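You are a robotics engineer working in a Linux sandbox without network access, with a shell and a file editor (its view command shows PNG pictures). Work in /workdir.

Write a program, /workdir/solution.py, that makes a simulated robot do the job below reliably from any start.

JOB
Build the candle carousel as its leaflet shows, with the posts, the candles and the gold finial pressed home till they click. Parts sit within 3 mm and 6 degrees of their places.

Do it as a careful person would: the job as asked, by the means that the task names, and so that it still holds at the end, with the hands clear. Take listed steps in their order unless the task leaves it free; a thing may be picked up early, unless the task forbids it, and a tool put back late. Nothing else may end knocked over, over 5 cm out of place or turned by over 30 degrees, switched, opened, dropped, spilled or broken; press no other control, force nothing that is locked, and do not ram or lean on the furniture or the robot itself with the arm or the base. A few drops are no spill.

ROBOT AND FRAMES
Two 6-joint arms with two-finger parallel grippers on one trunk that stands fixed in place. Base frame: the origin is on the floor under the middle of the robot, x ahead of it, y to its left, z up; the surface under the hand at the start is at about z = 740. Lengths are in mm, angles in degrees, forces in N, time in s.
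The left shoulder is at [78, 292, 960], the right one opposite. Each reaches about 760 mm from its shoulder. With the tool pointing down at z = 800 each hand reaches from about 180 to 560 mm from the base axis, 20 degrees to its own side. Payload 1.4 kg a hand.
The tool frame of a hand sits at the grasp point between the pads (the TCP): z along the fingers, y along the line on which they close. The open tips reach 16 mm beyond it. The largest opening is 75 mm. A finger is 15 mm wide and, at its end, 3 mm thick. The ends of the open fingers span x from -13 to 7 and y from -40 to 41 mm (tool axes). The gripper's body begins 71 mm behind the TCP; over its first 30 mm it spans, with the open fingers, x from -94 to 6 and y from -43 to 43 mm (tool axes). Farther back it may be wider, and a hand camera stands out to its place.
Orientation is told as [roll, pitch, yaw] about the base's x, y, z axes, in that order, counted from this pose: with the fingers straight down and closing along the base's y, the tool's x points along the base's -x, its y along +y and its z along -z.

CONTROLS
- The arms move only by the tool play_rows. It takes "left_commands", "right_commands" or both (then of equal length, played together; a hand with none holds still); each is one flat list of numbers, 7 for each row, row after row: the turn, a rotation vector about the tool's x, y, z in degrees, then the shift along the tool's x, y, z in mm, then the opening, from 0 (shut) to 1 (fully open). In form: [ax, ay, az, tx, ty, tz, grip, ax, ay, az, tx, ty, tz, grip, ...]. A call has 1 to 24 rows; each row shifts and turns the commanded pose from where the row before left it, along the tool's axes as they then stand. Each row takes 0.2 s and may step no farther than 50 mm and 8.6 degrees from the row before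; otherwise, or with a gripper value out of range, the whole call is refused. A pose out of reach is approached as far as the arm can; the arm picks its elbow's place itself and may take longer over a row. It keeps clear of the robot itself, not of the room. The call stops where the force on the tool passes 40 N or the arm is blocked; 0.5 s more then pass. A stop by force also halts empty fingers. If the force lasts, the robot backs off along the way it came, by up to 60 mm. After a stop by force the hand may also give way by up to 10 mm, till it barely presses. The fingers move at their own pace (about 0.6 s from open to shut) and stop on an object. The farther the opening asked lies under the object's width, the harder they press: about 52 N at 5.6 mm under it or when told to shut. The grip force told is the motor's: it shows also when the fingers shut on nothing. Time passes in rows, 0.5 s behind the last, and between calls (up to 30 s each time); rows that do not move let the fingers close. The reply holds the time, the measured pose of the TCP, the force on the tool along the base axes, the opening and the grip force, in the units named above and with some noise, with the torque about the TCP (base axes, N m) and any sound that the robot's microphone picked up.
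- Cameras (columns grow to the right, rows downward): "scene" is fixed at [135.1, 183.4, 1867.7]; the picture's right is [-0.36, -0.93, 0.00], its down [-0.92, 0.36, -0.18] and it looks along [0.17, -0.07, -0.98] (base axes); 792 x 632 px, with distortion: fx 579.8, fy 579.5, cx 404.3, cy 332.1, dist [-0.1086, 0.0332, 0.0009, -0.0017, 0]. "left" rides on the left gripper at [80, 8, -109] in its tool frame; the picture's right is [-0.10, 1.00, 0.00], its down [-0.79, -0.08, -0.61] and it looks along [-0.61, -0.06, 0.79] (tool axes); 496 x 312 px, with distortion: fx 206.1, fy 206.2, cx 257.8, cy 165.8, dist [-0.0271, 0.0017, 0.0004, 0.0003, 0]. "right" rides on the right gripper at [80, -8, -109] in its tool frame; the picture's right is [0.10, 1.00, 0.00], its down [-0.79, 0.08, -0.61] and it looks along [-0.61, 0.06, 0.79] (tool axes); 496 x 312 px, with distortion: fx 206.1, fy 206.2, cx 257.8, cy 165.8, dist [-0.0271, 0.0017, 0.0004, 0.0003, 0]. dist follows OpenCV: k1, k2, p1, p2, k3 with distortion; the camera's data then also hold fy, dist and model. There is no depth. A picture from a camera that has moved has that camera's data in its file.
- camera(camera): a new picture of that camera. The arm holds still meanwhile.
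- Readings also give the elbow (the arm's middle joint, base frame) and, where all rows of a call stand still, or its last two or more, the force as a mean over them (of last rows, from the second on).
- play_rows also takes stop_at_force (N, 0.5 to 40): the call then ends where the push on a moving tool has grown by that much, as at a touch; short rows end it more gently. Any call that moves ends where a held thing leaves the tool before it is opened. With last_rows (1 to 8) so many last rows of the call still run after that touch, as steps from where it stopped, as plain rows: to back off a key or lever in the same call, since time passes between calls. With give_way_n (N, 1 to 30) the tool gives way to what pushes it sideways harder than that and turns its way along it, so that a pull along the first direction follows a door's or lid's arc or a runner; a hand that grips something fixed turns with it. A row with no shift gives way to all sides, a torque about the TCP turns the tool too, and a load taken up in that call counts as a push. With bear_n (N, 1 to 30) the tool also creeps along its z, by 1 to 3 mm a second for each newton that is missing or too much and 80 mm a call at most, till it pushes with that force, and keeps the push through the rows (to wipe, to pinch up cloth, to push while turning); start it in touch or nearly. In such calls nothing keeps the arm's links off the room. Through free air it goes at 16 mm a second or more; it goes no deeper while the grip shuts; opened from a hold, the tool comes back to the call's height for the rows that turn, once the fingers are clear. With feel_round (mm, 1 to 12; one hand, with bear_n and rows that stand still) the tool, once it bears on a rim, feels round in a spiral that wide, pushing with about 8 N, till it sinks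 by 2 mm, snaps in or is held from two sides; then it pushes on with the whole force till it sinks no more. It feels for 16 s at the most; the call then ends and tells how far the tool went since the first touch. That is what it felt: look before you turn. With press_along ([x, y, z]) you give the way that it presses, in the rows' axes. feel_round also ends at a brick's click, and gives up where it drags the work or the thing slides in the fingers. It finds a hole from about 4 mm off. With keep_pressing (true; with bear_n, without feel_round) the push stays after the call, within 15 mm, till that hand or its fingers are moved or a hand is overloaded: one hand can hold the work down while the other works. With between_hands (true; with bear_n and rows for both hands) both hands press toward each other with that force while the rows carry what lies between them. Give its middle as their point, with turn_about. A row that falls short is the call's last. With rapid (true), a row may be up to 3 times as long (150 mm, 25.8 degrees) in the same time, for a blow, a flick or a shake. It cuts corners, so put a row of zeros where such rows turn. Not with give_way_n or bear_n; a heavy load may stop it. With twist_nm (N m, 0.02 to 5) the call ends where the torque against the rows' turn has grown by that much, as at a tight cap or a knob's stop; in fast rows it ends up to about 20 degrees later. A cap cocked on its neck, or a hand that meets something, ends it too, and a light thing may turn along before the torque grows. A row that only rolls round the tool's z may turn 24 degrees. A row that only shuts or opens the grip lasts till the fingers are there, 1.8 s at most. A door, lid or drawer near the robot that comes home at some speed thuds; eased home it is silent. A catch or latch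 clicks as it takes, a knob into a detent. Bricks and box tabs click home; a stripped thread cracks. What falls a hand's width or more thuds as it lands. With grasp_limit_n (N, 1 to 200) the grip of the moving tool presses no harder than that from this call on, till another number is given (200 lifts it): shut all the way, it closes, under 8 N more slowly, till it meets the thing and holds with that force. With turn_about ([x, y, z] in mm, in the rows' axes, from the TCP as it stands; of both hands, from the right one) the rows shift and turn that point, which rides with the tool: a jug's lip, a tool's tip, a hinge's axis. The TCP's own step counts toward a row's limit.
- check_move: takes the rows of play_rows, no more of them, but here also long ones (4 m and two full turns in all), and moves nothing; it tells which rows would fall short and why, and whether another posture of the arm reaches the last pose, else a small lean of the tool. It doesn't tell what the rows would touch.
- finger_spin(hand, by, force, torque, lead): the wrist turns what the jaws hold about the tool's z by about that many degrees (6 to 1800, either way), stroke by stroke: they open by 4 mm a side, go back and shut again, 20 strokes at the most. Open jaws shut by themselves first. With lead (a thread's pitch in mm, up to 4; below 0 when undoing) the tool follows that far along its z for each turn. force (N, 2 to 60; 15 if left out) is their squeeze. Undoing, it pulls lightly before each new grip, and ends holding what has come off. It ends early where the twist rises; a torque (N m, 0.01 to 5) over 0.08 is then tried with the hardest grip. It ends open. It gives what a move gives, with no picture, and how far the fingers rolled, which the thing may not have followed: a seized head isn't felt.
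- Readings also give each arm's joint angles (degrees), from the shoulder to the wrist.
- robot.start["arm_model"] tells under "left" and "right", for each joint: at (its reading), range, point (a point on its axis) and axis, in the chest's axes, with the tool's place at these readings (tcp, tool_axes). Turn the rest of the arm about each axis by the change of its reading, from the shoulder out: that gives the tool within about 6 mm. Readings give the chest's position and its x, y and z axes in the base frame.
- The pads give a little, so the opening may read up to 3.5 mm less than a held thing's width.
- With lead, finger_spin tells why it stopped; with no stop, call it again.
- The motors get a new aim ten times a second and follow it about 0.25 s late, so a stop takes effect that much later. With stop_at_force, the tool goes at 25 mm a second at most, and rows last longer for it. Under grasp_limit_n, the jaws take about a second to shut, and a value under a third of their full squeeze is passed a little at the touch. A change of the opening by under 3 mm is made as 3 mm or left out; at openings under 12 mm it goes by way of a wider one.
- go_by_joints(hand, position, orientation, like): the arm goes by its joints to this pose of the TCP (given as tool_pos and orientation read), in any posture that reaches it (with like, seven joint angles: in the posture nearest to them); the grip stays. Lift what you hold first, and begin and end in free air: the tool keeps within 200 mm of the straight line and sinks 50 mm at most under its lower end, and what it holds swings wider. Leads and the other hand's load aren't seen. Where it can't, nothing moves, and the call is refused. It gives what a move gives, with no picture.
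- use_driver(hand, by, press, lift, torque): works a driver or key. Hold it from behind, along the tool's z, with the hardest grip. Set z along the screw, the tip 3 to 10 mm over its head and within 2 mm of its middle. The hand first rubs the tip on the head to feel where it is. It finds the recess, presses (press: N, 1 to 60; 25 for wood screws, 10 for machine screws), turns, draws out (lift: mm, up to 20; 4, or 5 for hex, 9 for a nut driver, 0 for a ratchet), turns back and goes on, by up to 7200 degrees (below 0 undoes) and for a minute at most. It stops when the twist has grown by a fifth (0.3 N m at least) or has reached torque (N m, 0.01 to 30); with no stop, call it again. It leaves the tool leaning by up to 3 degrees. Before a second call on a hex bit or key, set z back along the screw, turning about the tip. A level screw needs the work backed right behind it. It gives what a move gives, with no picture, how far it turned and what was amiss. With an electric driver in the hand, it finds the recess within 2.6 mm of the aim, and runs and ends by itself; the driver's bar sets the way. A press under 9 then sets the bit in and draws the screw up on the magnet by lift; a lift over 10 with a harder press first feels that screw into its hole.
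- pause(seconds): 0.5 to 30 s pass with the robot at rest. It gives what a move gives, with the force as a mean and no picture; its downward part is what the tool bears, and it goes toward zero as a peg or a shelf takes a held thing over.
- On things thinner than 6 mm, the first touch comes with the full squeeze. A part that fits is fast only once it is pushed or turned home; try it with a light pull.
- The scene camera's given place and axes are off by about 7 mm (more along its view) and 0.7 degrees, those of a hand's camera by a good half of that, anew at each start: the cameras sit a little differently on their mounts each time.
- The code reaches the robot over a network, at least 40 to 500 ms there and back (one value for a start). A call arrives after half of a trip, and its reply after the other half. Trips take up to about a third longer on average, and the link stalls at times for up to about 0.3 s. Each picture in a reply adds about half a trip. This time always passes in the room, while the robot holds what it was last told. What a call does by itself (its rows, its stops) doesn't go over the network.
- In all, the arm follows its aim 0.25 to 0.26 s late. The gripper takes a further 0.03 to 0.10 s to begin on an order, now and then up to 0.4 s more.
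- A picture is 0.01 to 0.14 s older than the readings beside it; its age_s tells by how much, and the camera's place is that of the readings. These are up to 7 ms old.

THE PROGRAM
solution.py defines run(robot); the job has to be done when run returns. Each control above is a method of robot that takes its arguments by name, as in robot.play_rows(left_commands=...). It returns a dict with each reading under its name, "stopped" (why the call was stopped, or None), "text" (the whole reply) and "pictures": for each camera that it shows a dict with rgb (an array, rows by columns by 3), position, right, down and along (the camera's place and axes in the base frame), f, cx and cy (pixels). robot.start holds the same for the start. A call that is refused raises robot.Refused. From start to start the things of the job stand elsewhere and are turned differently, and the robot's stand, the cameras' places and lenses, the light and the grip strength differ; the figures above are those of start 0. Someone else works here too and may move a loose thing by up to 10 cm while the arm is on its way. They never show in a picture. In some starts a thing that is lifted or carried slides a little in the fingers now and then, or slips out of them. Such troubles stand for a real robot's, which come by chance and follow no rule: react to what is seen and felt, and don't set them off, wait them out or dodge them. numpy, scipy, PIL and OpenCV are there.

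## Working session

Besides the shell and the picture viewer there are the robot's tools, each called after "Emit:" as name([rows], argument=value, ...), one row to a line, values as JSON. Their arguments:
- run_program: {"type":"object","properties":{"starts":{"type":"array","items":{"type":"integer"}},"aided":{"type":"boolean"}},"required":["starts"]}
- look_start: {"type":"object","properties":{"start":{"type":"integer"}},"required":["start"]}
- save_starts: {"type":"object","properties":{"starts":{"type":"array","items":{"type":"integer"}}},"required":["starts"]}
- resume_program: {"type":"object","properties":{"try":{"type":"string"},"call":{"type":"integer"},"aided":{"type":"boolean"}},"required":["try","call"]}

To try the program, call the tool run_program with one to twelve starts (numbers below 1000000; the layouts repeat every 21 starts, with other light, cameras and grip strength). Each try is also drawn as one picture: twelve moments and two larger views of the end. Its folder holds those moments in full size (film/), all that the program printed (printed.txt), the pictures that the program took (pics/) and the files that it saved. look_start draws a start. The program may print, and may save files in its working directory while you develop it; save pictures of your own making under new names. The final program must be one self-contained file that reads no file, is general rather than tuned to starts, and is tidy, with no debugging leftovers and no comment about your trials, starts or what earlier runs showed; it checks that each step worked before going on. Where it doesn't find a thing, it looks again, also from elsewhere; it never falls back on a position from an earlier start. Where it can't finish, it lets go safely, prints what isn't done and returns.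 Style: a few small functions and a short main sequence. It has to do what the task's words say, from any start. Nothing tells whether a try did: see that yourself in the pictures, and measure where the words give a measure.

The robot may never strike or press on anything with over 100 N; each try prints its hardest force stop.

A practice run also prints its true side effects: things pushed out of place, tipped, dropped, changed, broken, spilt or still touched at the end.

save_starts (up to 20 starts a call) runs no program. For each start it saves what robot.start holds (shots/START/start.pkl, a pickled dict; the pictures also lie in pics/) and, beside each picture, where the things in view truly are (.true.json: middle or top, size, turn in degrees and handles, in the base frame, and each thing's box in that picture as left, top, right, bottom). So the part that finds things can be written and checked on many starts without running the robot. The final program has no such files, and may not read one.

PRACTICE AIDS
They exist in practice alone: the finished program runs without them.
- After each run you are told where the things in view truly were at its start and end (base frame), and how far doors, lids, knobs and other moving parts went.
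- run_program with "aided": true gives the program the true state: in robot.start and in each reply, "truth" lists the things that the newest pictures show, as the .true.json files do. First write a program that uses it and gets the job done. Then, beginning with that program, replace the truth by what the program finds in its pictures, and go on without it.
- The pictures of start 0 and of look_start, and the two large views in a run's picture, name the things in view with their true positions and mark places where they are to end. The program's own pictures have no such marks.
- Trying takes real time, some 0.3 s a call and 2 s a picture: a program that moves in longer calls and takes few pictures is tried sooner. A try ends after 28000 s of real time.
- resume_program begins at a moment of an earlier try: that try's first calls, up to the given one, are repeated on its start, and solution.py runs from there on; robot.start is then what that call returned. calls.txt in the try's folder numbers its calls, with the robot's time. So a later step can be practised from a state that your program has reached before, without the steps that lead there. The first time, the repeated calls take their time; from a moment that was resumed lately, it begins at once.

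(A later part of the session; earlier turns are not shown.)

```bash
cd /workdir && cat src/m_work.py src/n_seat.py; cat x/main.py x/r6.py x/ed.py
```

```text
# ---------------------------------------------------------------- handling parts

class Handler(Shop):
    """Takes parts and puts them down."""

    def landmarks(self, name, foot=None):
        """The other things on the same foot as this one, or on a given foot; candles only beside what is not red."""
        foot, red = foot or self.world.chain(name)[-1], kind(name) in ("candle", "toadstool")
        return [other for other in self.known() if other != name and self.world.chain(other)[-1] == foot
                and (kind(other) != "candle" or other in self.clicked and not red)]

    def held(self):
        """The part in the fingers, if any."""
        for side, arm in self.arms.items():
            for name in self.world.children(side):
                if arm.width > PARTS[kind(name)].width - 4.5:
                    return name
                print(f"the {name} slipped out of the fingers")
                log('SLIPPED', name, arm.pose()[:3, 3], heard(arm.reply))  #D
                self.lose(name)
        return None

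    def reach_for(self, name, side, T):
        """Brings the open fingers round a part, to pose T as the part stands now."""
        world, arm = self.world, self.use(side)
        arm.opening, on_part = PARTS[kind(name)].width + GAPE, inv(world.pose(name)) @ T
        room, hand = Room(world, side, T[0, 3] + 35), hand_shape(side, arm.opening)
        stands = [room.within_reach(lifted(T @ pose([0, 0, -back]), up))
                  for back, up in ((90, 0), (50, 40), (0, 75), (65, 0), (0, 50), (0, 35))]
        stands = (X for X in sorted(stands, key=lambda X: -min(room.clearance(X, hand), 15))
                  if room.route(X, T, hand) is not None and room.route(arm.pose(), X, hand) is not None)
        self.travel(side, next(stands, lifted(T, LIFT)))
        shares = self.look(side, *self.landmarks(name), name, spins={"fan": 23})
        if shares.get(name, max(shares.values(), default=0)) < (GLIMPSED if world.parent[name] else FOUND):
            raise Trouble(f"the {name} is not where it was")
        self.travel(side, world.pose(name) @ on_part, step=15)
        if self.look(side, *self.landmarks(name), name).get(name, 1) < 0.2:
            raise Trouble(f"the {name} is not between the fingers")
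        if arm.settle(world.pose(name) @ on_part) > 6:
            raise Trouble(f"the fingers did not get round the {name}")

    def hold_as(self, name, side, middle, R, doubt=0.0):
        """Takes a part to be gripped at a point of the tool's frame, with its axes R known to within doubt degrees."""
        up = PARTS[kind(name)].height * R[:, 2]
        self.world.put(name, side, pose(middle * [1, 0, 1] - up, R), doubts(0))
        self.world.loosen(name, np.r_[0.7, 0.3, 0.7, np.hypot([0.5, 1.2, 0.5], doubt) * DEG], up)

    def close_on(self, name, side):
        """Shuts the fingers, which centres the part between them and lays it flat against them.

        Tells by how many degrees it lay askew."""
        arm, part = self.arms[side], PARTS[kind(name)]
        arm.grip(0)
        log('   width', arm.width, arm.reply[side + '_grip_force'], heard(arm.reply))  #D
        if not -4 < arm.width - part.width < 2.5:
            arm.grip(part.width + GAPE)
            raise Trouble(f"the fingers did not close on the {name}")
        L, flat = self.world.relative(side, name), np.array([1, 0, 1])
        R = swing(L[:3, 2], unit(L[:3, 2] * flat)) @ L[:3, :3]
        if name == "bridge":
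            R = swing(R[:, 0], unit(R[:, 0] * flat)) @ R
        self.hold_as(name, side, carry(L, part.height * UP), R)
        self.world.handled.add(name)
        return abs(np.arcsin(L[1, 2])) / DEG

    def find_hold(self, name, pitches=(0, -15, 15, -30, 30)):
        """Tries the ways in which a part can have turned in the fingers, and keeps the one that a picture shows."""
        world, side, options = self.world, self.world.parent[name], []
        picture, camera, L = self.picture(side), side + " camera", world.relative(side, name)
        middle, across = carry(L, PARTS[kind(name)].height * UP), np.cross([0, 1, 0], L[:3, 2])
        for pitch, skew in product(pitches, (0, -15, 15, -30, 30)):
            way = middle, ry(pitch * DEG) @ turn(skew * DEG * across) @ L[:3, :3], 5 * bool(skew)
            self.hold_as(name, side, *way)
            world.allow_slip(name)
            fit = world.fit(picture, camera, name)
            options.append(((fit[3] if fit else 0) - 0.003 * (abs(pitch) + abs(skew)), way))
        score, way = max(options, key=lambda option: option[0])
        log('   find hold', '%.2f' % score, '%.2f' % options[0][0], turn_of(way[1] @ L[:3, :3].T) / DEG)  #D
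        self.hold_as(name, side, *(way if score > 0.3 else options[0][1]))
        world.allow_slip(name)
        if name == "fan":
            find_spin(world, picture, camera, name, 23)
        if (world.observe(picture, camera, name) or 0) < GLIMPSED:
            raise Trouble(f"the {name} sits badly in the fingers")

    def check_grip(self, name):
        if self.held() != name:
            raise Trouble(f"the {name} is lost")

    def check_hold(self, name, *others, spins=()):
        """Makes sure that a part is still in the fingers and finds how it sits there. Gives the others' shares."""
        self.check_grip(name)
        shares = self.look(self.world.parent[name], *others, name, spins=spins)
        if shares.pop(name, 1) < FOUND:
            self.find_hold(name)
        return shares

    def take(self, name, grip):
        self.tried[name, grip.side, grip.lean] += 1
        self.reach_for(name, grip.side, grip.pick)
        askew, arm = self.close_on(name, grip.side), self.arms[grip.side]
        clear = self.world.pose(name)[2, 3] + lift_for(name)
        arm.move(lifted(arm.pose(), lift_for(name)), step=10)
        log('   lifted', arm.width, 'askew %.0f' % askew, heard(arm.reply))  #D
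        self.check_grip(name)
        if askew > 7:
            self.find_hold(name, pitches=[0])
        self.check_hold(name, spins={"fan": 23})
        log('   in hand', D(gap(self.world.anchor[name], self.world.relative(grip.side, name))))  #D
        if (short := clear - self.world.pose(name)[2, 3]) > 10:
            arm.move(lifted(arm.pose(), short), step=10)
            self.check_hold(name)

    def let_go(self, name, side, parent, local, deviations):
        """Opens the fingers on a part that now rests at a pose in its parent, and draws the hand back."""
        self.arms[side].relax()
        self.arms[side].grip(PARTS[kind(name)].width + GAPE)
        self.world.put(name, parent, local, deviations)
        self.back_off(side)

    def carrying(self, name, S, T):
        """The tool's pose, turned as near to T as can be, that gives the held part the place and the axis of S."""
        L = self.world.relative(self.world.parent[name], name)
        R = T[:3, :3] @ L[:3, :3]
        R = swing(R[:, 2], S[:3, 2]) @ R
        if name == "bridge":
            R = swing(R[:, 0], S[:3, 0] * np.sign(S[:3, 0] @ R[:, 0])) @ R
        return pose(S[:3, 3], R) @ inv(L)

    def set_down(self, name, poses):
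        """Puts the held part on the table, in the first of these poses that the hand can give it."""
        side = self.world.parent[name]
        arm = self.arms[side]
        for P in poses:
            T = placing(self.world, name, P, 25)[1]
            if T is not None and self.try_travel(side, lifted(T, 25)):
                break
        else:
            raise Trouble(f"there is no place for the {name}")
        with suppress(Trouble):
            self.check_hold(name)
        self.check_grip(name)
        arm.follow(arm.line(lifted(self.carrying(name, P, T), -3), 4))
        here = self.world.pose(name)
        rest = pose(np.r_[here[:2, 3], P[2, 3]], swing(here[:3, 2], P[:3, 2]) @ here[:3, :3])
        self.let_go(name, side, None, rest, doubts([4, 4, 0.4], 0.2 if P[2, 2] > 0.7 else 2, 5))
        self.look(side, name)


# ---------------------------------------------------------------- seating a part

# The spots that are tried in turn round the place where a seat seems to be: away from the arm, and to its left.
TRIES = [(0, 0), (0, 0), (-2.2, 0), (2.2, 0), (0, 0)]
CREEP_SCATTER = {0: 0.1 * DEG, 2: 0.2 * DEG, 3: 0.22 * DEG, 4: 0.14 * DEG, 5: 0.14 * DEG}
DIP = np.eye(6)[1]


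class Seating:
    """Brings the held part into one seat."""

    def __init__(self, handler, name, parent, seat):
        self.handler, self.world, self.name, self.parent, self.seat = handler, handler.world, name, parent, seat
        self.side, self.part = handler.world.parent[name], PARTS[kind(name)]
        self.arm, self.shift, self.stance = handler.arms[self.side], np.zeros(3), None

    def target(self, height):
        return pose(self.shift) @ self.world.pose(self.parent) @ pose(self.seat + height * UP)

    def goal(self, height):
        return self.handler.carrying(self.name, self.target(height), self.stance)

    def off(self):
        """Where the part's foot is from its seat."""
        return self.world.relative(self.parent, self.name)[:3, 3] - self.seat

    def say(self, tag):  #D
        w, r = self.world, self.arm.reply; L = w.relative(self.parent, self.name)  #D
        log('   ', tag, self.off() @ w.pose(self.parent)[:3, :3].T @ rz(self.arm.motors[0]), 'tilt %.1f' % (np.hypot(*L[:2, 2]) / DEG), 'yaw %.1f' % (np.arctan(L[1, 0] / L[0, 0]) / DEG) if self.name == 'bridge' else '', 'F', np.round(r.get(self.side + '_mean force', r[self.side + '_contact_force'])), 't', r['t'], heard(r))  #D

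    def look(self, spin=0):
        """Looks at the part and at the carousel. Gives the number of the carousel's parts that showed."""
        spins = {"turntable": spin} if spin and kind(self.name) in FIGURES else ()
        shares = self.handler.check_hold(self.name, *self.handler.landmarks(self.name, "base"), spins=spins)
        shown = [share >= FOUND for name, share in shares.items() if kind(name) not in FIGURES]
        if shown and not any(shown):
            raise Trouble("the base is not where it was")
        return sum(shown)

    def approach(self):
        """Brings the part above its seat; by way of a look from farther back if it hides the carousel from there."""
        above = lifted(self.stance, self.part.travel + 22)
        back = pose(80 * unit(above[:3, :3] @ self.world.stated_mount[self.side][:3, 3] * [1, 1, 0])) @ above
        self.handler.travel(self.side, above)
        with suppress(self.arm.robot.Refused):
            self.arm.take_stand()
        shown = self.look(spin=60)
        if shown < (2 if self.world.children("base") else 1) and self.handler.try_travel(self.side, back):
            shown += self.look()
            self.handler.travel(self.side, above)
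            self.look()
        if not shown:
            raise Trouble("the base does not show")

    def landing(self, q, rim):
        """By how much the part misses at a rim, and leans, if the shoulder alone lowers it from joint angles q;
        and the angle that the shoulder has to go for each mm."""
        marks = np.array([(*socket, 0) for socket in SOCKETS] if self.name == "bridge" else [(0, 0, 0)])
        seat, L = inv(self.target(rim)), self.world.relative(self.side, self.name)
        now, lower = (seat @ self.world.tool_at(self.side, q + angle * DIP) @ L for angle in (0, 0.01))
        fall = now[2, 3] - lower[2, 3]
        there = nudged(now, gap(now, lower) * now[2, 3] / fall)
        return np.r_[(carry(there, marks) - np.sign(now[0, 0]) * marks)[:, :2].ravel(), 15 * there[:2, 2]], 0.01 / fall

    def miss(self, rim):
        """By how many mm the part would miss at a rim if it were lowered from where it is."""
        miss = self.landing(self.arm.motors + self.arm.slack, rim)[0]
        return np.hypot(miss[:-2:2], miss[1:-2:2]).max()

    def line_up(self, rim):
        """Corrects the aim with one joint at a time. Tells whether there was anything to correct."""
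        for count in range(5):
            q, options = self.arm.motors + self.arm.slack, []
            miss = self.landing(q, rim)[0]
            log('      miss', miss, 'z %.1f' % self.off()[2])  #D
            if self.miss(rim) < self.part.aim or self.off()[2] < rim + 2:
                return count > 0
            for joint, scatter in CREEP_SCATTER.items():
                rate = (self.landing(q + np.eye(6)[joint] * 1e-3, rim)[0] - miss) * 1e3
                angle = np.clip(-rate @ miss / (rate @ rate), -DEG, DEG)
                options.append((np.sum((miss + rate * angle) ** 2) + rate @ rate * scatter ** 2, joint, angle))
            log('      creep', min(options)[1] + 1, '%.2f' % (min(options)[2] / DEG))  #D
            self.arm.creep(*min(options)[1:])
        return True

    def hover(self, rim, above):
        """Holds the part some way above a rim, so that the shoulder alone can lower it in. Tells whether it does."""
        q = self.world.solve(self.side, self.goal(rim))
        q -= above * self.landing(q, rim)[1] * DIP
        if margin(q) < 1.5:
            return False
        self.arm.move(self.world.tool_at(self.side, q), step=6)
        self.say('hover')  #D
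        self.look(spin=20)
        if self.miss(rim) < 9 and self.line_up(rim):
            self.look()
            self.line_up(rim)
        return self.miss(rim) < 2.5 * self.part.aim

    def sink(self, height, enough, step):
        """Lowers the part, with a light push if need be. Tells whether it got down far enough."""
        for beyond in (0, 7):
            self.arm.follow(self.arm.line(self.goal(height - beyond), step))
            self.say('sink')  #D
            self.handler.check_grip(self.name)
            if self.off()[2] < enough:
                return True
        return False

    def enter(self, rim):
        """Lowers the part past the rim and down to its seat. Tells whether it got there."""
        arm, loose = self.arm, 5 if self.part.clicks else 2.5
        arm.creep(1, (self.off()[2] - rim + 2.5) * self.landing(arm.motors, rim)[1])
        self.say('drop')  #D
        if not (self.sink(rim - 7.5, rim - 4.5, 2) and self.sink(-2.5, loose, 4)) or arm.clicked:
            return arm.clicked
        arm.relax()
        self.world.loosen(self.side + " play", 2 * PLAY)
        self.look()
        self.say('in')  #D
        return arm.clicked or np.hypot(*self.off()[:2]) < 5 and self.off()[2] < loose + 1.5

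    def thread(self, stance, spot):
        """One try to get the part into its seat, with the tool turned about as in this stance."""
        arm, planned, self.stance = self.arm, self.target(0)[:3, 3], stance
        self.approach()
        if np.linalg.norm(self.target(0)[:3, 3] - planned) > 10:
            log('   seat moved', self.target(0)[:3, 3] - planned)  #D
            return False
        if self.name == "bridge":
            arm.move(self.goal(self.part.travel + 8), step=6)
            self.look()
        rim, above = (17, 10) if self.name == "bridge" else (self.part.travel, 6)
        self.shift = rz(arm.motors[0]) @ [*spot, 0]
        if self.hover(rim, above) and self.enter(rim):
            return True
        self.say('MISS')  #D
        arm.move(lifted(arm.pose(), max(self.part.travel + 16 - self.off()[2], 5)), step=6)
        self.look(spin=60)
        return False

    def press(self):
        """Pushes the part down, harder and harder, till it clicks."""
        arm = self.arm
        q, foot, level = arm.motors + arm.slack, self.world.relative(self.side, self.name)[:3, 3], self.off()[2]
        for newtons in (8, 15, 22, 28, 34, 40, 45, 50):
            if arm.clicked:
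                break
            reply = arm.follow([q] * 2, [push(q, newtons - 3), push(q, newtons)], foot, 2)
            self.say(f'press {newtons}')  #D
            if reply["stopped"] or self.off()[2] < min(level, 0) - 5 - 0.35 * newtons:
                break

    def release(self):
        """Lets go, and checks that the part stays in its seat."""
        world, name, parent = self.world, self.name, self.parent
        R = world.relative(parent, name)[:3, :3]
        home, spin = pose(self.seat, swing(R[:, 2], UP) @ R), 0.5 if name == "bridge" else 5
        if self.arm.clicked and self.part.clicks:
            self.handler.clicked.add(name)
        self.handler.let_go(name, self.side, parent, home, doubts([0.8, 0.8, 2.5], 1.5, spin))
        spins = {name: 60} if name == "turntable" else ()
        shares = self.handler.look(self.side, *self.handler.landmarks(name), name, spins=spins)
        off, seen = gap(world.anchor[name], world.relative(parent, name)), shares.get(name, 0) >= GLIMPSED
        log('   seated', name, D(off), 'clicked', self.arm.clicked, seen)  #D
        if self.arm.clicked or seen and np.hypot(*off[:2]) < 4 and off[2] < min(self.part.travel - 3, 8):
            firm = self.arm.clicked or not self.part.clicks
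            home = nudged(world.anchor[name], off * [0, 0, not firm, 0, 0, 1])
            world.put(name, parent, home, doubts(0.35, 0.5, spin / 2))
        elif seen:
            world.put(name, None, world.pose(name), doubts(1, 1, spin))
            raise Trouble(f"the {name} does not sit right")
        else:
            self.handler.lose(name)
            raise Trouble(f"the {name} does not show in its seat")
def run(robot):
    builder = Builder(robot)
    builder.build()
    builder.review()
    builder.build()
    builder.clear_hands()
    left = [name for names, _, _ in builder.open_steps() for name in names]
    print(f"Not done: {', '.join(left)}." if left else "The carousel is built.")
class Overtime(BaseException): pass
def run(robot):
    try:
        spy=Spy(robot);spy.Refused=robot.Refused
        builder=Builder(spy);builder.build();log('BUILT',spy.last.get('t'));builder.review();builder.build();builder.clear_hands();print('OPEN',[n for s in builder.open_steps() for n in s[0]])
    except Overtime: print('OVERTIME')
    except Exception:
        import traceback;traceback.print_exc(file=sys.stdout)
    finally: dump()
def sub(f,a,b):
    f='/workdir/src/'+f+'.py';s=open(f).read();assert s.count(a)==1,(f,s.count(a),a);open(f,'w').write(s.replace(a,b))
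def between(f,a,b,new):
    f='/workdir/src/'+f+'.py';s=open(f).read();i=s.index(a);j=s.index(b,i) if b else len(s);open(f,'w').write(s[:i]+new+s[j:])
```

```bash
cd /workdir && cat src/g_world.py src/f_kin.py src/a_geom.py
```

```text
# ---------------------------------------------------------------- what is known of the world

def doubts(shift, tilt=0.0, spin=0.0):
    """Standard deviations of a nudge: shift in mm (one or three), tilt and spin in degrees."""
    return np.r_[np.ones(3) * shift, np.array([tilt, tilt, spin]) * DEG]


# The shares of its outline at which a thing counts as found, and as glimpsed.
FOUND, GLIMPSED = 0.45, 0.3
SCENE_DOUBT = doubts(8, 0.7, 0.7)
PLAY = np.array([0.08, 0.06, 0.07, 0.08, 0.06, 0.1]) * DEG


def kind(name):
    return name.split()[0]


class World:
    """A Kalman filter over the poses of parts and cameras and the errors of the arms.

    Every frame has a parent, an anchor pose in it and a nudge to that pose, which is part of the state."""

    def __init__(self, start):
        self.state, self.covariance = np.zeros(0), np.zeros((0, 0))
        self.rows, self.parent, self.anchor = {}, {}, {}
        self.joints, self.hands, self.stated_mount, self.handled = {}, {}, {}, set()
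        self.tints = {camera: [] for camera in start["pictures"]}
        for camera, data in start["pictures"].items():
            Picture(data, self.tints[camera])
        self.put("scene camera", None, stated_pose(start["pictures"]["scene"]), SCENE_DOUBT)
        for side in SIDES:
            model = start["arm_model"][side]
            tool = pose(model["tcp"] + 960 * UP, turn(turn_of(np.array(model["tool_axes"]).T @ DOWNWARD)) @ DOWNWARD)
            self.stated_mount[side] = inv(tool) @ stated_pose(start["pictures"][side])
            self.put(side + " shoulder", None, pose(SHOULDERS[side] - 8 * UP, ry(-0.8 * DEG)), doubts([18, 12, 6], 0.5))
            self.reset(side + " offsets", np.array([1, 1, 1, 4, 3.5, 3.5]) * DEG)
            self.reset(side + " sag", np.array([0, 0.5, 0.5, 0.8, 0, 0]) * DEG)
            self.reset(side + " play", PLAY)
            self.put(side, side + " shoulder", np.eye(4), doubts(1.5, 0.2, 0.2))
            self.put(side + " camera", side, self.stated_mount[side], doubts(3.5, 0.4, 0.4))
            self.joints[side] = inverse(tool_reading(start, side))
            self.hands[side] = hand_shape(side, start[side + "_opening"])

    def reset(self, name, deviations):
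        if name not in self.rows:
            self.rows[name] = np.arange(6) + len(self.state)
            self.state, self.covariance = np.pad(self.state, (0, 6)), np.pad(self.covariance, (0, 6))
        rows = self.rows[name]
        self.state[rows] = self.covariance[rows] = self.covariance[:, rows] = 0
        self.covariance[rows, rows] = deviations ** 2

    def loosen(self, name, deviations, pivot=np.zeros(3), axes=np.eye(3)):
        """Doubts a pose more, along some axes; the thing is taken to turn about the pivot, given from its origin."""
        spread = np.kron(np.eye(2), axes) * deviations
        spread[:3, 3:] = np.cross(pivot, spread[3:, 3:].T).T
        self.covariance[np.ix_(self.rows[name], self.rows[name])] += spread @ spread.T

    def put(self, name, parent, local, deviations):
        self.parent[name], self.anchor[name] = parent, local
        self.reset(name, deviations)

    def arm_moved(self, side, joints):
        """Takes new joint angles; the farther the arm went, the less is known of the play in its joints."""
        kept = np.exp(-np.abs(joints - self.joints[side]).max() / (6 * DEG))
        rows = self.rows[side + " play"]
        self.state[rows] *= kept
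        self.covariance[rows] *= kept
        self.covariance[:, rows] *= kept
        self.loosen(side + " play", PLAY * np.sqrt(1 - kept ** 2))
        self.joints[side] = joints

    def bend(self, side, q, state):
        part = [state[self.rows[side + name]] for name in (" offsets", " play", " sag")]
        return part[0] + part[1] + part[2] * leverage(q)

    def pose(self, name, state=None):
        if name is None:
            return np.eye(4)
        state = self.state if state is None else state
        local = nudged(self.anchor[name], state[self.rows[name]])
        if name in SIDES:
            local = forward(self.joints[name] + self.bend(name, self.joints[name], state)) @ local
        return self.pose(self.parent[name], state) @ local

    def relative(self, frame, name, state=None):
        return inv(self.pose(frame, state)) @ self.pose(name, state)

    def solve(self, side, T):
        """Joint readings at which the tool truly has pose T."""
        flange = inv(self.pose(side + " shoulder")) @ T @ inv(nudged(self.anchor[side], self.state[self.rows[side]]))
        q = inverse(flange)
        return q - self.bend(side, q, self.state)

    def tool_at(self, side, q):
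        """The tool's true pose at these joint readings."""
        return self.pose(side + " shoulder") @ forward(q + self.bend(side, q, self.state)) \
            @ nudged(self.anchor[side], self.state[self.rows[side]])

    def chain(self, name):
        if name is None:
            return []
        errors = [name + part for part in (" offsets", " play", " sag")] if name in SIDES else []
        return [name] + errors + self.chain(self.parent[name])

    def sensitivity(self, frame, name, state, about):
        """The nudge from the pose `about` to the pose of name in frame, and its derivative by the state."""
        now = gap(about, self.relative(frame, name, state))
        slope = np.zeros((6, len(state)))
        for block in set(self.chain(frame)) ^ set(self.chain(name)):
            for row in self.rows[block]:
                if self.covariance[row, row] > 0:
                    moved = state.copy()
                    moved[row] += 1e-4
                    slope[:, row] = (gap(about, self.relative(frame, name, moved)) - now) * 1e4
        return now, slope

    def spread(self, frame, name):
        slope = self.sensitivity(frame, name, self.state, self.relative(frame, name))[1]
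        return slope @ self.covariance @ slope.T

    def learn(self, frame, name, measured, information, pull):
        """Takes in a measurement of the pose of name in frame."""
        state = self.state
        for _ in range(3):
            off, slope = self.sensitivity(frame, name, state, measured)
            shared = self.covariance @ slope.T
            gain = shared @ np.linalg.inv(np.eye(6) + information @ slope @ shared)
            before, state = state, self.state + gain @ (pull - information @ (off + slope @ (self.state - state)))
            if np.abs(slope[3:] @ (state - before)).max() < 0.3 * DEG:
                break
        self.state = state
        self.covariance -= gain @ information @ shared.T
        self.covariance = (self.covariance + self.covariance.T) / 2

    def things(self):
        return [name for name in self.parent if kind(name) in SHAPES]

    def shape(self, name):
        return self.hands[name] if name in SIDES else SHAPES[kind(name)]

    def children(self, parent):
        return [name for name in self.things() if self.parent[name] == parent]

    def occupied(self, parent, place):
        return any(np.linalg.norm(self.anchor[name][:3, 3] - place) < 8 for name in self.children(parent))

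    def forget(self, name):
        for child in self.children(name):
            self.forget(child)
        del self.parent[name]

    def bodies(self, camera, *but):
        """The shapes of the arms and of all things but some, with their poses in a camera."""
        eye = inv(self.pose(camera))
        bodies = [(self.shape(name), self.pose(name)) for name in self.things() + list(SIDES) if name not in but]
        for side in SIDES if camera == "scene camera" else ():
            capsules = links(self.joints[side], self.pose(side), side)
            bodies += [rod(*capsule) for capsule in (*capsules, (capsules[2][1], SHOULDERS[side], 48))]
        return [(shape, eye @ T) for shape, T in bodies]

    def riders(self, name):
        return [other for other in self.things() if name in self.chain(other)[1:]]

    def fit(self, picture, camera, name):
        """Fits a thing's outline to a picture, near where it is believed to be."""
        return fit_outline(picture, self.shape(name), self.relative(camera, name), self.spread(camera, name),
                           self.bodies(camera, name), self.pose(camera)[2, :3])

    def allow_slip(self, name):
        """Doubts a thing's pose by as much as it may have slid since it was last seen."""
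        parent = self.parent[name]
        if parent in SIDES:
            up, across = unit(self.pose(parent)[2, :3] * [1, 0, 1]), np.array([0, 1, 0])
            self.loosen(name, np.r_[1.2, 0.3, 4, np.array([1, 6, 1]) * DEG],
                        -self.anchor[name][:3, 3], np.c_[np.cross(across, up), across, up])
        elif parent is None:
            self.loosen(name, doubts([3, 3, 0], 0, 3))
        elif name in ("turntable", "fan"):
            self.loosen(name, doubts(0.15, 0.8, 3))

    def follow_slide(self, picture, camera, name):
        """Follows a long part that has slid far down through the fingers, which its straight sides would hide."""
        anchor, firm, scores = self.anchor[name], self.covariance.copy(), {}
        self.allow_slip(name)
        for slide in range(0, 49, 12):
            self.anchor[name] = anchor @ pose(-slide * UP)
            fit = self.fit(picture, camera, name)
            scores[slide] = (fit[3] if fit else 0) - 0.08 * bool(slide)
        slide = max(scores, key=lambda slide: scores[slide] * (slide == 0 or scores[slide] > FOUND))
        if slide: log('   SLID', name, slide, scores)  #D
        self.anchor[name] = anchor @ pose(-slide * UP)
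        if not slide:
            self.covariance = firm

    def observe(self, picture, camera, name):
        """Learns from a thing in a picture. Gives the share of its outline that was found, None if out of view.

        The thing is taken to have slid only if the picture clearly says so."""
        firm, spread = self.covariance.copy(), self.spread(camera, name)
        unmoved = self.parent[name] in SIDES and self.fit(picture, camera, name)
        self.allow_slip(name)
        fit = self.fit(picture, camera, name)
        if unmoved and (not fit or fit[3] < unmoved[3] + 0.06):
            fit, self.covariance = unmoved, firm
        if fit and fit[3] >= FOUND:
            off = gap(fit[0], self.relative(camera, name))
            if evidence(off, self.spread(camera, name), *fit[1:3]) < evidence(off, spread, *fit[1:3]) + 2.5:
                self.covariance = firm
            self.learn(camera, name, *fit[:3])
        else:
            self.covariance = firm
        return fit and fit[3]


def evidence(off, spread, information, pull):
    """How well a measurement agrees with a belief that lies off from it by so much, as a logarithm."""
    blend, slope = np.eye(6) + spread @ information, pull - information @ off
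    return (pull + slope) @ off / 2 + (slope @ np.linalg.solve(blend, spread @ slope) - np.linalg.slogdet(blend)[1]) / 2


# ---------------------------------------------------------------- the arms' geometry

SIDES = ("left", "right")
SHOULDERS = {"left": np.array([60.0, 300, 960]), "right": np.array([60.0, -300, 960])}
WRIST_TO_TCP = np.array([44, 0, 166.3])
DOWNWARD = np.diag([-1.0, 1, -1])
JOINT_RANGE = np.array([[-148, -88, -66, -178, -88, -118], [148, 118, 85, -2, 88, 118]]) * DEG
WRIST_FOLD = 40 * DEG
BACKLASH = np.array([0.16, 0.02, 0, 0, 0.06, 0.03]) * DEG
FRICTION = np.array([0.22, 0.8, 0.45, 0.38, 0.38, 0.45]) * DEG
STIFFNESS = np.array([80, 80, 80, 12, 10, 10]) * 1000.0


def forward(q):
    """The tool's pose from the shoulder at these joint angles."""
    plane, pitch = rz(q[0]), ry(q[1] + q[2] + q[3])
    wrist = plane @ ([20, 0, 0] + ry(q[1])[:, 2] * 264 + ry(q[1] + q[2]) @ [245, 0, 60] - pitch[:, 2] * 74)
    R = plane @ pitch @ rx(q[4]) @ rz(q[5]) @ DOWNWARD
    return pose(wrist + R @ WRIST_TO_TCP, R)


def inverse(T):
    """Joint angles for a pose from the shoulder; the elbow is straight where that lies too far."""
    wrist = T[:3, 3] - T[:3, :3] @ WRIST_TO_TCP
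    bearing = np.arctan2(wrist[1], wrist[0])
    M = rz(-bearing) @ T[:3, :3] @ DOWNWARD
    pitch = np.arctan2(M[0, 2], M[2, 2])
    x, z = np.hypot(*wrist[:2]) - 20 + 74 * np.sin(pitch), wrist[2] + 74 * np.cos(pitch)
    span, forearm = np.hypot(x, z), np.hypot(245, 60)
    upper = np.arctan2(x, z) - np.arccos(np.clip((264 ** 2 + span ** 2 - forearm ** 2) / (528 * span), -1, 1))
    elbow = np.arctan2(60, 245) - np.arctan2(z - 264 * np.cos(upper), x - 264 * np.sin(upper)) - upper
    return np.array([bearing, upper, elbow, pitch - upper - elbow, -np.arcsin(np.clip(M[1, 2], -1, 1)),
                     np.arctan2(M[1, 0], M[1, 1])])


def margin(q):
    """How many degrees the joints stay off their stops, and the wrist from folding too far."""
    return min((q - JOINT_RANGE[0]).min(), (JOINT_RANGE[1] - q).min(), WRIST_FOLD + q[2] - q[3]) / DEG


def deflection(q, force, point):
    """How far the joints' aim must lead for the tool to exert a force at a point of its frame."""
    places = [carry(forward(q + step), point) for step in np.eye(6) * 1e-4]
    return (places - carry(forward(q), point)) @ force * 1e4 / STIFFNESS


def leverage(q):
    """How far ahead of each joint the weight beyond it hangs, in metres."""
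    elbow = 0.264 * np.sin(q[1])
    forearm = 0.245 * np.cos(q[1] + q[2]) + 0.06 * np.sin(q[1] + q[2])
    hand = -0.18 * np.sin(q[1] + q[2] + q[3]) * np.cos(q[4])
    return np.array([0, 3.4 * elbow + 2.2 * forearm + 1.4 * hand, 2.2 * forearm + 1.4 * hand, 1.4 * hand, 0, 0])


def facing(yaw, tilt):
    """The tool's axes with the fingers leaning forward from straight down by tilt, toward yaw."""
    return rz(yaw) @ ry(-tilt) @ DOWNWARD


def stride(p, q):
    """About how far the hand goes between two sets of joint angles, in mm."""
    return np.linalg.norm((q - p) * [450, 450, 400, 280, 250, 250], axis=-1)


def tool_reading(reply, side):
    roll, pitch, yaw = np.array(reply[side + "_orientation"]) * DEG
    return pose(reply[side + "_tool_pos"] - SHOULDERS[side], rz(yaw) @ ry(pitch) @ rx(roll) @ DOWNWARD)
"""Builds the candle carousel in the order of its leaflet.

Every part has a shape model whose outline is fitted to the pictures. One filter keeps the poses of the parts, of the
cameras and of the arms. A part is taken, lined up over its seat with the hand's camera, lowered in and, where it has
to click, pressed till the click is heard. After a mishap the robot looks round and goes on from what it sees.
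"""
from collections import Counter, namedtuple
from contextlib import suppress
from functools import cached_property, lru_cache
from itertools import product

import cv2
import numpy as np
from scipy.ndimage import gaussian_filter, gaussian_filter1d, maximum_filter
from scipy.sparse.csgraph import dijkstra
from scipy.spatial import ConvexHull, cKDTree

TABLE = 740.0
UP = np.array([0.0, 0.0, 1.0])
DEG = np.pi / 180


# ---------------------------------------------------------------- poses

def turn(vector):
    return cv2.Rodrigues(np.array(vector, float))[0]


def turn_of(R):
    sine = np.array([R[2, 1] - R[1, 2], R[0, 2] - R[2, 0], R[1, 0] - R[0, 1]]) / 2
    return cv2.Rodrigues(np.ascontiguousarray(R))[0].ravel() if np.trace(R) < 2.999 else sine * (1 + sine @ sine / 6)


def rx(a):
    return turn([a, 0, 0])


def ry(a):
    return turn([0, a, 0])


def rz(a):
    return turn([0, 0, a])


def pose(p, R=np.eye(3)):
    T = np.eye(4)
    T[:3, :3], T[:3, 3] = R, p
    return T


def inv(T):
    return pose(-T[:3, :3].T @ T[:3, 3], T[:3, :3].T)


def carry(T, points):
    return np.asarray(points) @ T[:3, :3].T + T[:3, 3]


def nudged(T, v):
    """T shifted by v[:3] and turned about its origin by v[3:], both along the parent's axes."""
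    return pose(T[:3, 3] + v[:3], turn(v[3:]) @ T[:3, :3])


def gap(A, B):
    """The nudge that takes pose A to pose B."""
    return np.r_[B[:3, 3] - A[:3, 3], turn_of(B[:3, :3] @ A[:3, :3].T)]


def lifted(T, height):
    return pose(T[:3, 3] + height * UP, T[:3, :3])


def unit(v):
    return v / (np.linalg.norm(v, axis=-1, keepdims=True) + 1e-12)


def swing(a, b):
    """The smallest rotation that takes direction a to direction b."""
    axis = np.cross(a, b)
    return turn(unit(axis) * np.arctan2(np.linalg.norm(axis), a @ b))
```

```bash
cd /workdir && ls runs | tail -30; cat x/l.sh; cat x/c8.py; cat x/aid.py | head -80
```

```text
022_start21
022_start22
022_start24
022_start26
022_start29
022_start9
023_start18
023_start19
023_start25
023_start27
023_start28
023_start31
023_start33
023_start37
023_start41
023_start43
023_start50
023_start78
024_start201
024_start204
024_start205
024_start206
024_start208
024_start210
024_start212
024_start214
024_start215
024_start217
024_start218
024_start220
#!/bin/bash
# l.sh RUN [from [to]] : compact log (line numbers of the raw log)
sed -n "${2:-1},${3:-\$}p" runs/$1*/log.txt | sed 's/  */ /g; s/toadstool/toad/g; s/turntable/tt/g; s/\[ /[/g; s/candle /c/g; s/ \]/]/g' | grep -v "${X:-^ travel\|^ miss\|^ creep\|^ grasp\|^ width\|^ lifted}" | cut -c1-${W:-170}
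# c8.py RUN first last [step]: base belief minus truth (x,y,yaw) and its doubt
exec(open('/workdir/x/t8.py').read().split("if __name__=='__main__':\n    W=")[0])
np.set_printoptions(precision=1,suppress=True,linewidth=170)
L=load(sys.argv[1]);W=World(start(0))
for i in range(int(sys.argv[2]),int(sys.argv[3])+1,int(sys.argv[4]) if len(sys.argv)>4 else 1):
    e=L[i]
    if 'base' not in e['poses']: continue
    d,t=true_of(e,'base');P=e['poses']['base'];vars(W).update(pickle.loads(L[i+1]['before'])[0])
    if t: print(i,e['tag'],e['side'],d,'yaw err %.1f'%((np.arctan2(P[1,0],P[0,0])/DEG-t['yaw']+90)%180-90),'sd',np.sqrt(np.diag(W.spread(None,'base')))[[0,1,5]]*[1,1,1/DEG] if 'base' in W.parent else '')
import pickle, time, sys
np.set_printoptions(precision=2,suppress=True,linewidth=170)
NAMES={'carousel base':'base','carousel turntable':'turntable','wooden fir tree':'tree','wooden toadstool':'toadstool','green bridge':'bridge','carousel fan wheel':'fan','turned post':'post','red carousel candle':'candle','gold finial':'finial','drilled storage block':'block'}
LOG=[]
def put_truth(world,things,sd=.4):
    n={}
    for t in things:
        k=NAMES.get(t['name'])
        if not k: continue
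        n[k]=n.get(k,0)+1;name=k+(f' {n[k]}' if k in('toadstool','post','candle') else '')
        if k=='finial':
            R=rz(t['yaw']*DEG)@ry(-t['tilt']*DEG);T=pose(np.array(t['centre'])-17*R[:,2],R)
        else: T=pose(t['centre'][:2]+[745 if k in('post','candle') else 740],rz((t['yaw']+30*(k=='turntable'))*DEG))
        world.put(name,None,T,doubts([sd,sd,.3],.1,.4))
def dump(name='log.pkl'): pickle.dump(LOG,open(name,'wb'))
class Spy:
    def __init__(s,robot): s.r=robot;s.start=robot.start;s.last=None;s.n=0
    def __getattr__(s,k):
        f=getattr(s.r,k)
        def g(**kw):
            s.last=f(**kw);s.n+=1
            h=heard(s.last)
            if (s.last.get('t') or 0)>1500: raise Overtime()
            if k=='camera' and 'heard' in h or 'thud' in h or 'left the' in h: log('   !!',h)
            return s.last
        return g
def D(v): return v/doubts(1,1,1)
def log(*words): print(*words,flush=True,file=open('log.txt','a'))
def view_pose(world,side,P,dist,yaw,tilt,elev):
    R=facing(yaw,tilt);ray=rz(yaw)@[np.cos(elev),0,-np.sin(elev)]
    return pose(P-dist*ray-R@world.relative(side,side+' camera')[:3,3],R)
def heard(r): return ' / '.join(l for l in r['text'].split('\n') if not l.startswith(('left_','right_','chest','t:','stops so far','left joints','right joints')))
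def freeze(S):
    W={k:v for k,v in vars(S.world).items() if k!='hands'}
    A={s:{k:v for k,v in vars(a).items() if k not in('robot','world','reply')} for s,a in S.arms.items()}
    return pickle.dumps((W,A,{k:v for k,v in vars(S).items() if k not in('robot','world','arms')}))
def thaw(S,blob):
    W,A,rest=pickle.loads(blob);vars(S.world).update(W);vars(S).update(rest)
    for s,a in S.arms.items(): vars(a).update(A[s]);S.world.hands[s]=hand_shape(s,round(a.width*4)/4)
def snap(S,side,tag,**k):
    W=S.world;cam=side+' camera';r=S.robot.last
    LOG.append(dict(tag=tag,side=side,pic=r['pictures'][side],truth=r.get('truth'),t=r.get('t'),call=S.robot.n,tints=list(W.tints[side]),cam=W.pose(cam),poses={n:W.pose(n) for n in W.things()+list(SIDES)},parents=dict(W.parent),opening={s:W.hands[s].extent[:4,1].max()*-2 for s in SIDES},**k))
```

```bash
cd /workdir && for r in runs/02[1-4]_start*; do if grep -q "move base" $r/log.txt 2>/dev/null; then echo == $r; grep -n -A12 "move base" $r/log.txt | grep -E "move base|dragged|TROUBLE|look .* base" | cut -c1-170; fi; done; cat x/q2.py
```

```text
== runs/021_start15
51:move base [-20. -20.   0.   0.   0.   0.]
54-   look 5 base 0.88 10.0/3.5
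56-   look 6 base 0.86 2.2/0.3
60-   dragged [ 3.02 -0.53  1.44 -0.02 -0.68  0.07] [6.6, -0.3, -1.2] 5.4
61-   look 7 base 0.87 2.3/1.0
62:move base [-20.   0.   0.   0.   0.   0.]
64-   look 8 base 0.87 1.7/0.2
66-   look 9 base 0.84 2.1/0.3
69-   dragged [ 4.72 -1.09  1.38 -0.08 -0.72 -0.1 ] [6.0, -2.1, -3.6] 5.8
70-   look 10 base 0.88 1.1/0.5
74-TROUBLE the turntable is not where it was
== runs/021_start16
52:move base [-20.  20.   0.   0.   0.   0.]
55-   look 5 base 0.71 3.8/0.4
57-   look 6 base 0.52 1.3/0.2
60-   dragged [ 3.38 -1.77  1.39 -0.36 -0.32  0.22] [4.1, -2.7, -4.1] 5.7
61-   look 7 base 0.68 1.9/0.6
== runs/021_start20
54:move base [-20. -20.   0.   0.   0.   0.]
57-   look 6 base 0.91 2.7/0.3
59-   look 7 base 0.88 1.8/0.3
62-   dragged [ 2.81  0.11  0.84  0.21 -0.45  0.18] [5.5, 2.6, -1.7] 5.6
63-   look 8 base 0.88 1.0/0.5
== runs/021_start7
51:move base [  0.   0.   0.   0.  -0. -22.]
54-   look 5 base 0.83 4.9/0.5
56-   look 6 base 0.82 0.7/0.1
58-   dragged [ 1.09 -0.95  0.27 -0.13 -0.2   0.39] [1.5, -1.0, -2.7] 5.8
59-   look 7 base 0.85 1.6/0.5
60:move base [  0. -20.   0.   0.   0.   0.]
62-   look 8 base 0.84 0.6/0.0
64-   look 9 base 0.82 1.1/0.1
67-   dragged [-1.7   1.11 -0.06  0.21  0.37  0.04] [-5.4, 3.8, -3.4] 5.5
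68-   look 10 base 0.83 0.5/0.4
== runs/022_start15
51:move base [-20. -20.   0.   0.   0.   0.]
54-   look 5 base 0.86 8.6/0.8
56-   look 6 base 0.87 1.0/0.2
59-   dragged [ 3.66 -0.39  0.32  0.23 -0.42  0.24] [6.3, -1.2, 0.2] 5.4
60-   look 7 base 0.84 1.6/0.5
61:move base [  0. -20.   0.   0.   0.   0.]
63-   look 8 base 0.88 1.0/0.1
65-   look 9 base 0.79 2.8/0.4
68-   dragged [ 2.32 -1.7   0.19 -0.22 -0.33 -0.11] [-5.8, 5.3, -3.3] 5.4
69-   look 10 base 0.86 1.8/0.6
== runs/022_start17
53:move base [  0.   0.   0.   0.  -0. -22.]
55-   look 5 base 0.86 6.8/0.8
57-   look 6 base 0.89 0.4/0.2
59-   dragged [ 0.12  0.71  0.48 -0.02 -0.17  0.61] [-4.0, -3.4, -3.5] 5.5
60-   look 7 base 0.61 1.9/0.5
61:move base [  0. -20.   0.   0.   0.   0.]
63-   look 8 base 0.89 1.6/1.5
65-   look 9 base 0.89 0.5/0.2
69-   dragged [ 0.15  0.12  1.42 -0.04  0.03  0.6 ] [1.0, 2.3, -3.2] 5.7
70-   look 10 base 0.85 2.7/1.5
71:move base [-20.   0.   0.   0.   0.   0.]
73-   look 11 base 0.88 1.6/0.4
75-   look 12 base 0.89 0.8/0.2
77-   dragged [ 2.15  0.09  1.49  0.09 -0.14 -0.13] [5.9, 2.0, -3.7] 5.7
78-   look 13 base 0.83 1.0/0.5
== runs/022_start29
51:move base [  0. -20.   0.   0.   0.   0.]
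54-   look 5 base 0.92 2.7/0.5
56-   look 6 base 0.91 0.5/0.1
58-   dragged [-1.33 -0.63  0.45  0.01  0.07 -0.09] [-4.8, 2.0, -3.2] 5.4
59-   look 7 base 0.93 1.0/0.3
== runs/023_start19
56:move base [-20. -20.   0.   0.   0.   0.]
59-   look 6 base 0.90 2.7/0.5
61-   look 7 base 0.92 1.0/0.2
64-   dragged [ 4.29 -0.51  0.85 -0.1  -0.8   0.03] [4.3, 1.7, -1.1] 5.7
65-   look 8 base 0.91 2.4/0.9
== runs/023_start28
52:move base [-20. -20.   0.   0.   0.   0.]
55-   look 5 base 0.88 5.1/0.6
57-   look 6 base 0.83 1.0/0.0
59-   dragged [ 3.12  0.01  1.25  0.21 -0.5   0.32] [9.8, -3.7, -2.5] 5.5
60-   look 7 base 0.84 1.3/0.6
== runs/023_start37
50:move base [-20.   0.   0.   0.   0.   0.]
53-   look 5 base 0.86 3.3/0.2
55-   look 6 base 0.82 0.7/0.1
57-   dragged [ 3.92 -2.36  1.95 -0.5  -0.61  0.27] [5.8, -0.6, -3.7] 5.3
58-   look 7 base 0.84 4.1/1.7
62-TROUBLE the turntable is not where it was
== runs/023_start41
49:move base [-20.   0.   0.   0.   0.   0.]
52-   look 5 base 0.87 1.9/0.2
54-   look 6 base 0.85 0.5/0.0
57-   dragged [ 6.33 -1.88  0.95 -0.23 -0.95  0.04] [5.2, 0.0, -3.4] 5.2
58-   look 7 base 0.87 0.9/0.4
59:move base [  0. -20.   0.   0.   0.   0.]
61-   look 8 base 0.84 2.0/0.3
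63-   look 9 base 0.82 1.2/0.2
65-   dragged [-0.85 -0.91  0.29  0.17  0.22 -0.04] [-4.2, 3.2, -3.1] 5.2
66-   look 10 base 0.82 0.6/0.2
== runs/023_start43
51:move base [-20.   0.   0.   0.   0.   0.]
54-   look 5 base 0.72 8.0/1.0
56-   look 6 base 0.73 1.2/0.3
58-   dragged [ 8.17 -0.49  0.51 -0.46 -1.12  0.34] [6.0, -0.8, -1.3] 5.7
59-   look 7 base 0.75 2.6/0.9
== runs/023_start50
55:move base [ 0.  0.  0.  0. -0. 22.]
58-   look 6 base 0.86 4.0/0.7
60-   look 7 base 0.86 1.3/0.1
62-   dragged [ 0.85 -0.38  0.37 -0.41 -0.01 -0.38] [0.8, -0.4, -1.9] 5.5
63-   look 8 base 0.36 0.0/0.0
== runs/023_start78
51:move base [-20.   0.   0.   0.   0.   0.]
54-   look 5 base 0.88 9.5/0.4
56-   look 6 base 0.85 1.0/0.1
58-   dragged [11.27 -3.59  1.58 -0.57 -2.17 -0.18] [7.8, -1.9, -3.1] 5.5
59-   look 7 base 0.86 2.9/1.2
== runs/024_start204
51:move base [-20.   0.   0.   0.   0.   0.]
54-   look 5 base 0.89 6.5/0.3
56-   look 6 base 0.89 1.4/0.3
58-   dragged [ 5.76 -2.26  1.57 -0.43 -1.1   0.15] [7.2, -1.4, -2.9] 5.7
59-   look 7 base 0.89 4.4/1.7
60:move base [-20.   0.   0.   0.   0.   0.]
62-   look 8 base 0.89 2.2/0.2
64-   look 9 base 0.88 2.1/0.3
67-   dragged [ 8.95 -2.9   1.53 -0.39 -1.47  0.04] [5.9, -1.6, -2.5] 5.3
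68-   look 10 base 0.88 2.1/1.3
== runs/024_start205
51:move base [-20.   0.   0.   0.   0.   0.]
54-   look 5 base 0.85 2.6/0.3
56-   look 6 base 0.85 0.9/0.1
58-   dragged [ 4.29 -3.11  2.22 -0.61 -0.8  -0.06] [5.4, -1.6, -4.6] 5.3
59-   look 7 base 0.86 4.3/1.7
== runs/024_start206
50:move base [-20.   0.   0.  -0.  -0. -22.]
52-   look 5 base 0.84 7.1/0.7
54-   look 6 base 0.84 0.8/0.2
57-   dragged [ 8.87  2.06  1.9   0.13 -1.71  0.64] [10.0, 4.2, -3.7] 5.5
58-   look 7 base 0.39 0.0/0.0
== runs/024_start208
55:move base [-20. -20.   0.   0.   0.   0.]
58-   look 6 base 0.85 3.3/0.5
60-   look 7 base 0.83 1.0/0.1
64-   dragged [ 4.97  0.83  0.87  0.03 -0.82  0.32] [4.8, 1.3, -2.9] 5.7
65-   look 8 base 0.79 2.1/0.6
== runs/024_start217
51:move base [-20.   0.   0.   0.   0.   0.]
54-   look 5 base 0.86 5.0/0.4
56-   look 6 base 0.88 1.2/0.2
58-   dragged [ 8.32 -3.18  0.78 -0.39 -1.35 -0.13] [6.8, -2.1, -3.4] 5.5
59-   look 7 base 0.87 1.6/0.7
== runs/024_start218
54:move base [ 0.  0.  0. -0. -0. 22.]
57-   look 6 base 0.89 4.7/0.8
59-   look 7 base 0.93 1.0/0.2
61-   dragged [ 1.78 -0.35  1.17 -0.37 -0.11 -0.64] [0.6, -0.5, -4.4] 5.2
62-   look 8 base 0.40 0.0/0.0
exec(open('/workdir/x/dev.py').read());exec(open('/workdir/x/aid.py').read());import copy
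def world_of(s):
    th={}
    for k in (s%21,s%21+21):
        if k<40:
            for t in truth(k): th[(t['name'],tuple(t['centre']))]=t
    th=list(th.values());W=World(start(s));put_truth(W,[t for t in th if NAMES.get(t['name']) not in('post','candle')])
    for n,p in zip(('post 1','post 2','candle 1','candle 2','candle 3','candle 4'),((0,30),(60,30),(-60,-30),(0,-30),(60,-30),(-60,30))):
        if 'block' in W.parent: W.put(n,'block',pose([*p,5]),doubts(.5,.5))
    return W
def seats(W):
    far=lambda p:-carry(W.pose('base'),[*p,0])[0]
    return [('turntable','base',pose([0,0,25.5]))]+[(n,'turntable',pose([*p,8])) for n,p in zip(('toadstool 1','toadstool 2','tree'),PEGS)]+[(f'post {k+1}','base',pose([*p,20])) for k,p in enumerate(sorted(SOCKETS,key=far))]+[(f'candle {k+1}','base',pose([*p,20])) for k,p in enumerate(sorted(CUPS,key=far))]+[('bridge','base',pose([0,0,150])),('fan','turntable',pose([0,0,145.4])),('finial','turntable',pose([0,0,169]))]
if __name__=='__main__':
  for s in map(int,sys.argv[1:]):
    W=world_of(s);out=[];t0=time.time()
    for n,par,L in seats(W):
        if kind(n) not in('toadstool','tree'):
            pl=dict(holds(W,n,W.pose(par)@L,rise_from(n)));g=best_grip(n,dict(holds(W,n,W.pose(n),25,pl)),pl) if n in W.parent else None
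            out.append(f'{n[:3]} '+(f'{g.side[0]}{g.lean}:{g.score:.0f}' if g else 'RELAY' if pl else 'NOPLACE')+f'/{max([v[0] for v in pl.values()],default=0):.0f}')
        W.put(n,par,L,doubts(.1))
    print(s,W.pose('base')[:2,3],'%.0fs'%(time.time()-t0),' '.join(out),flush=True)
```

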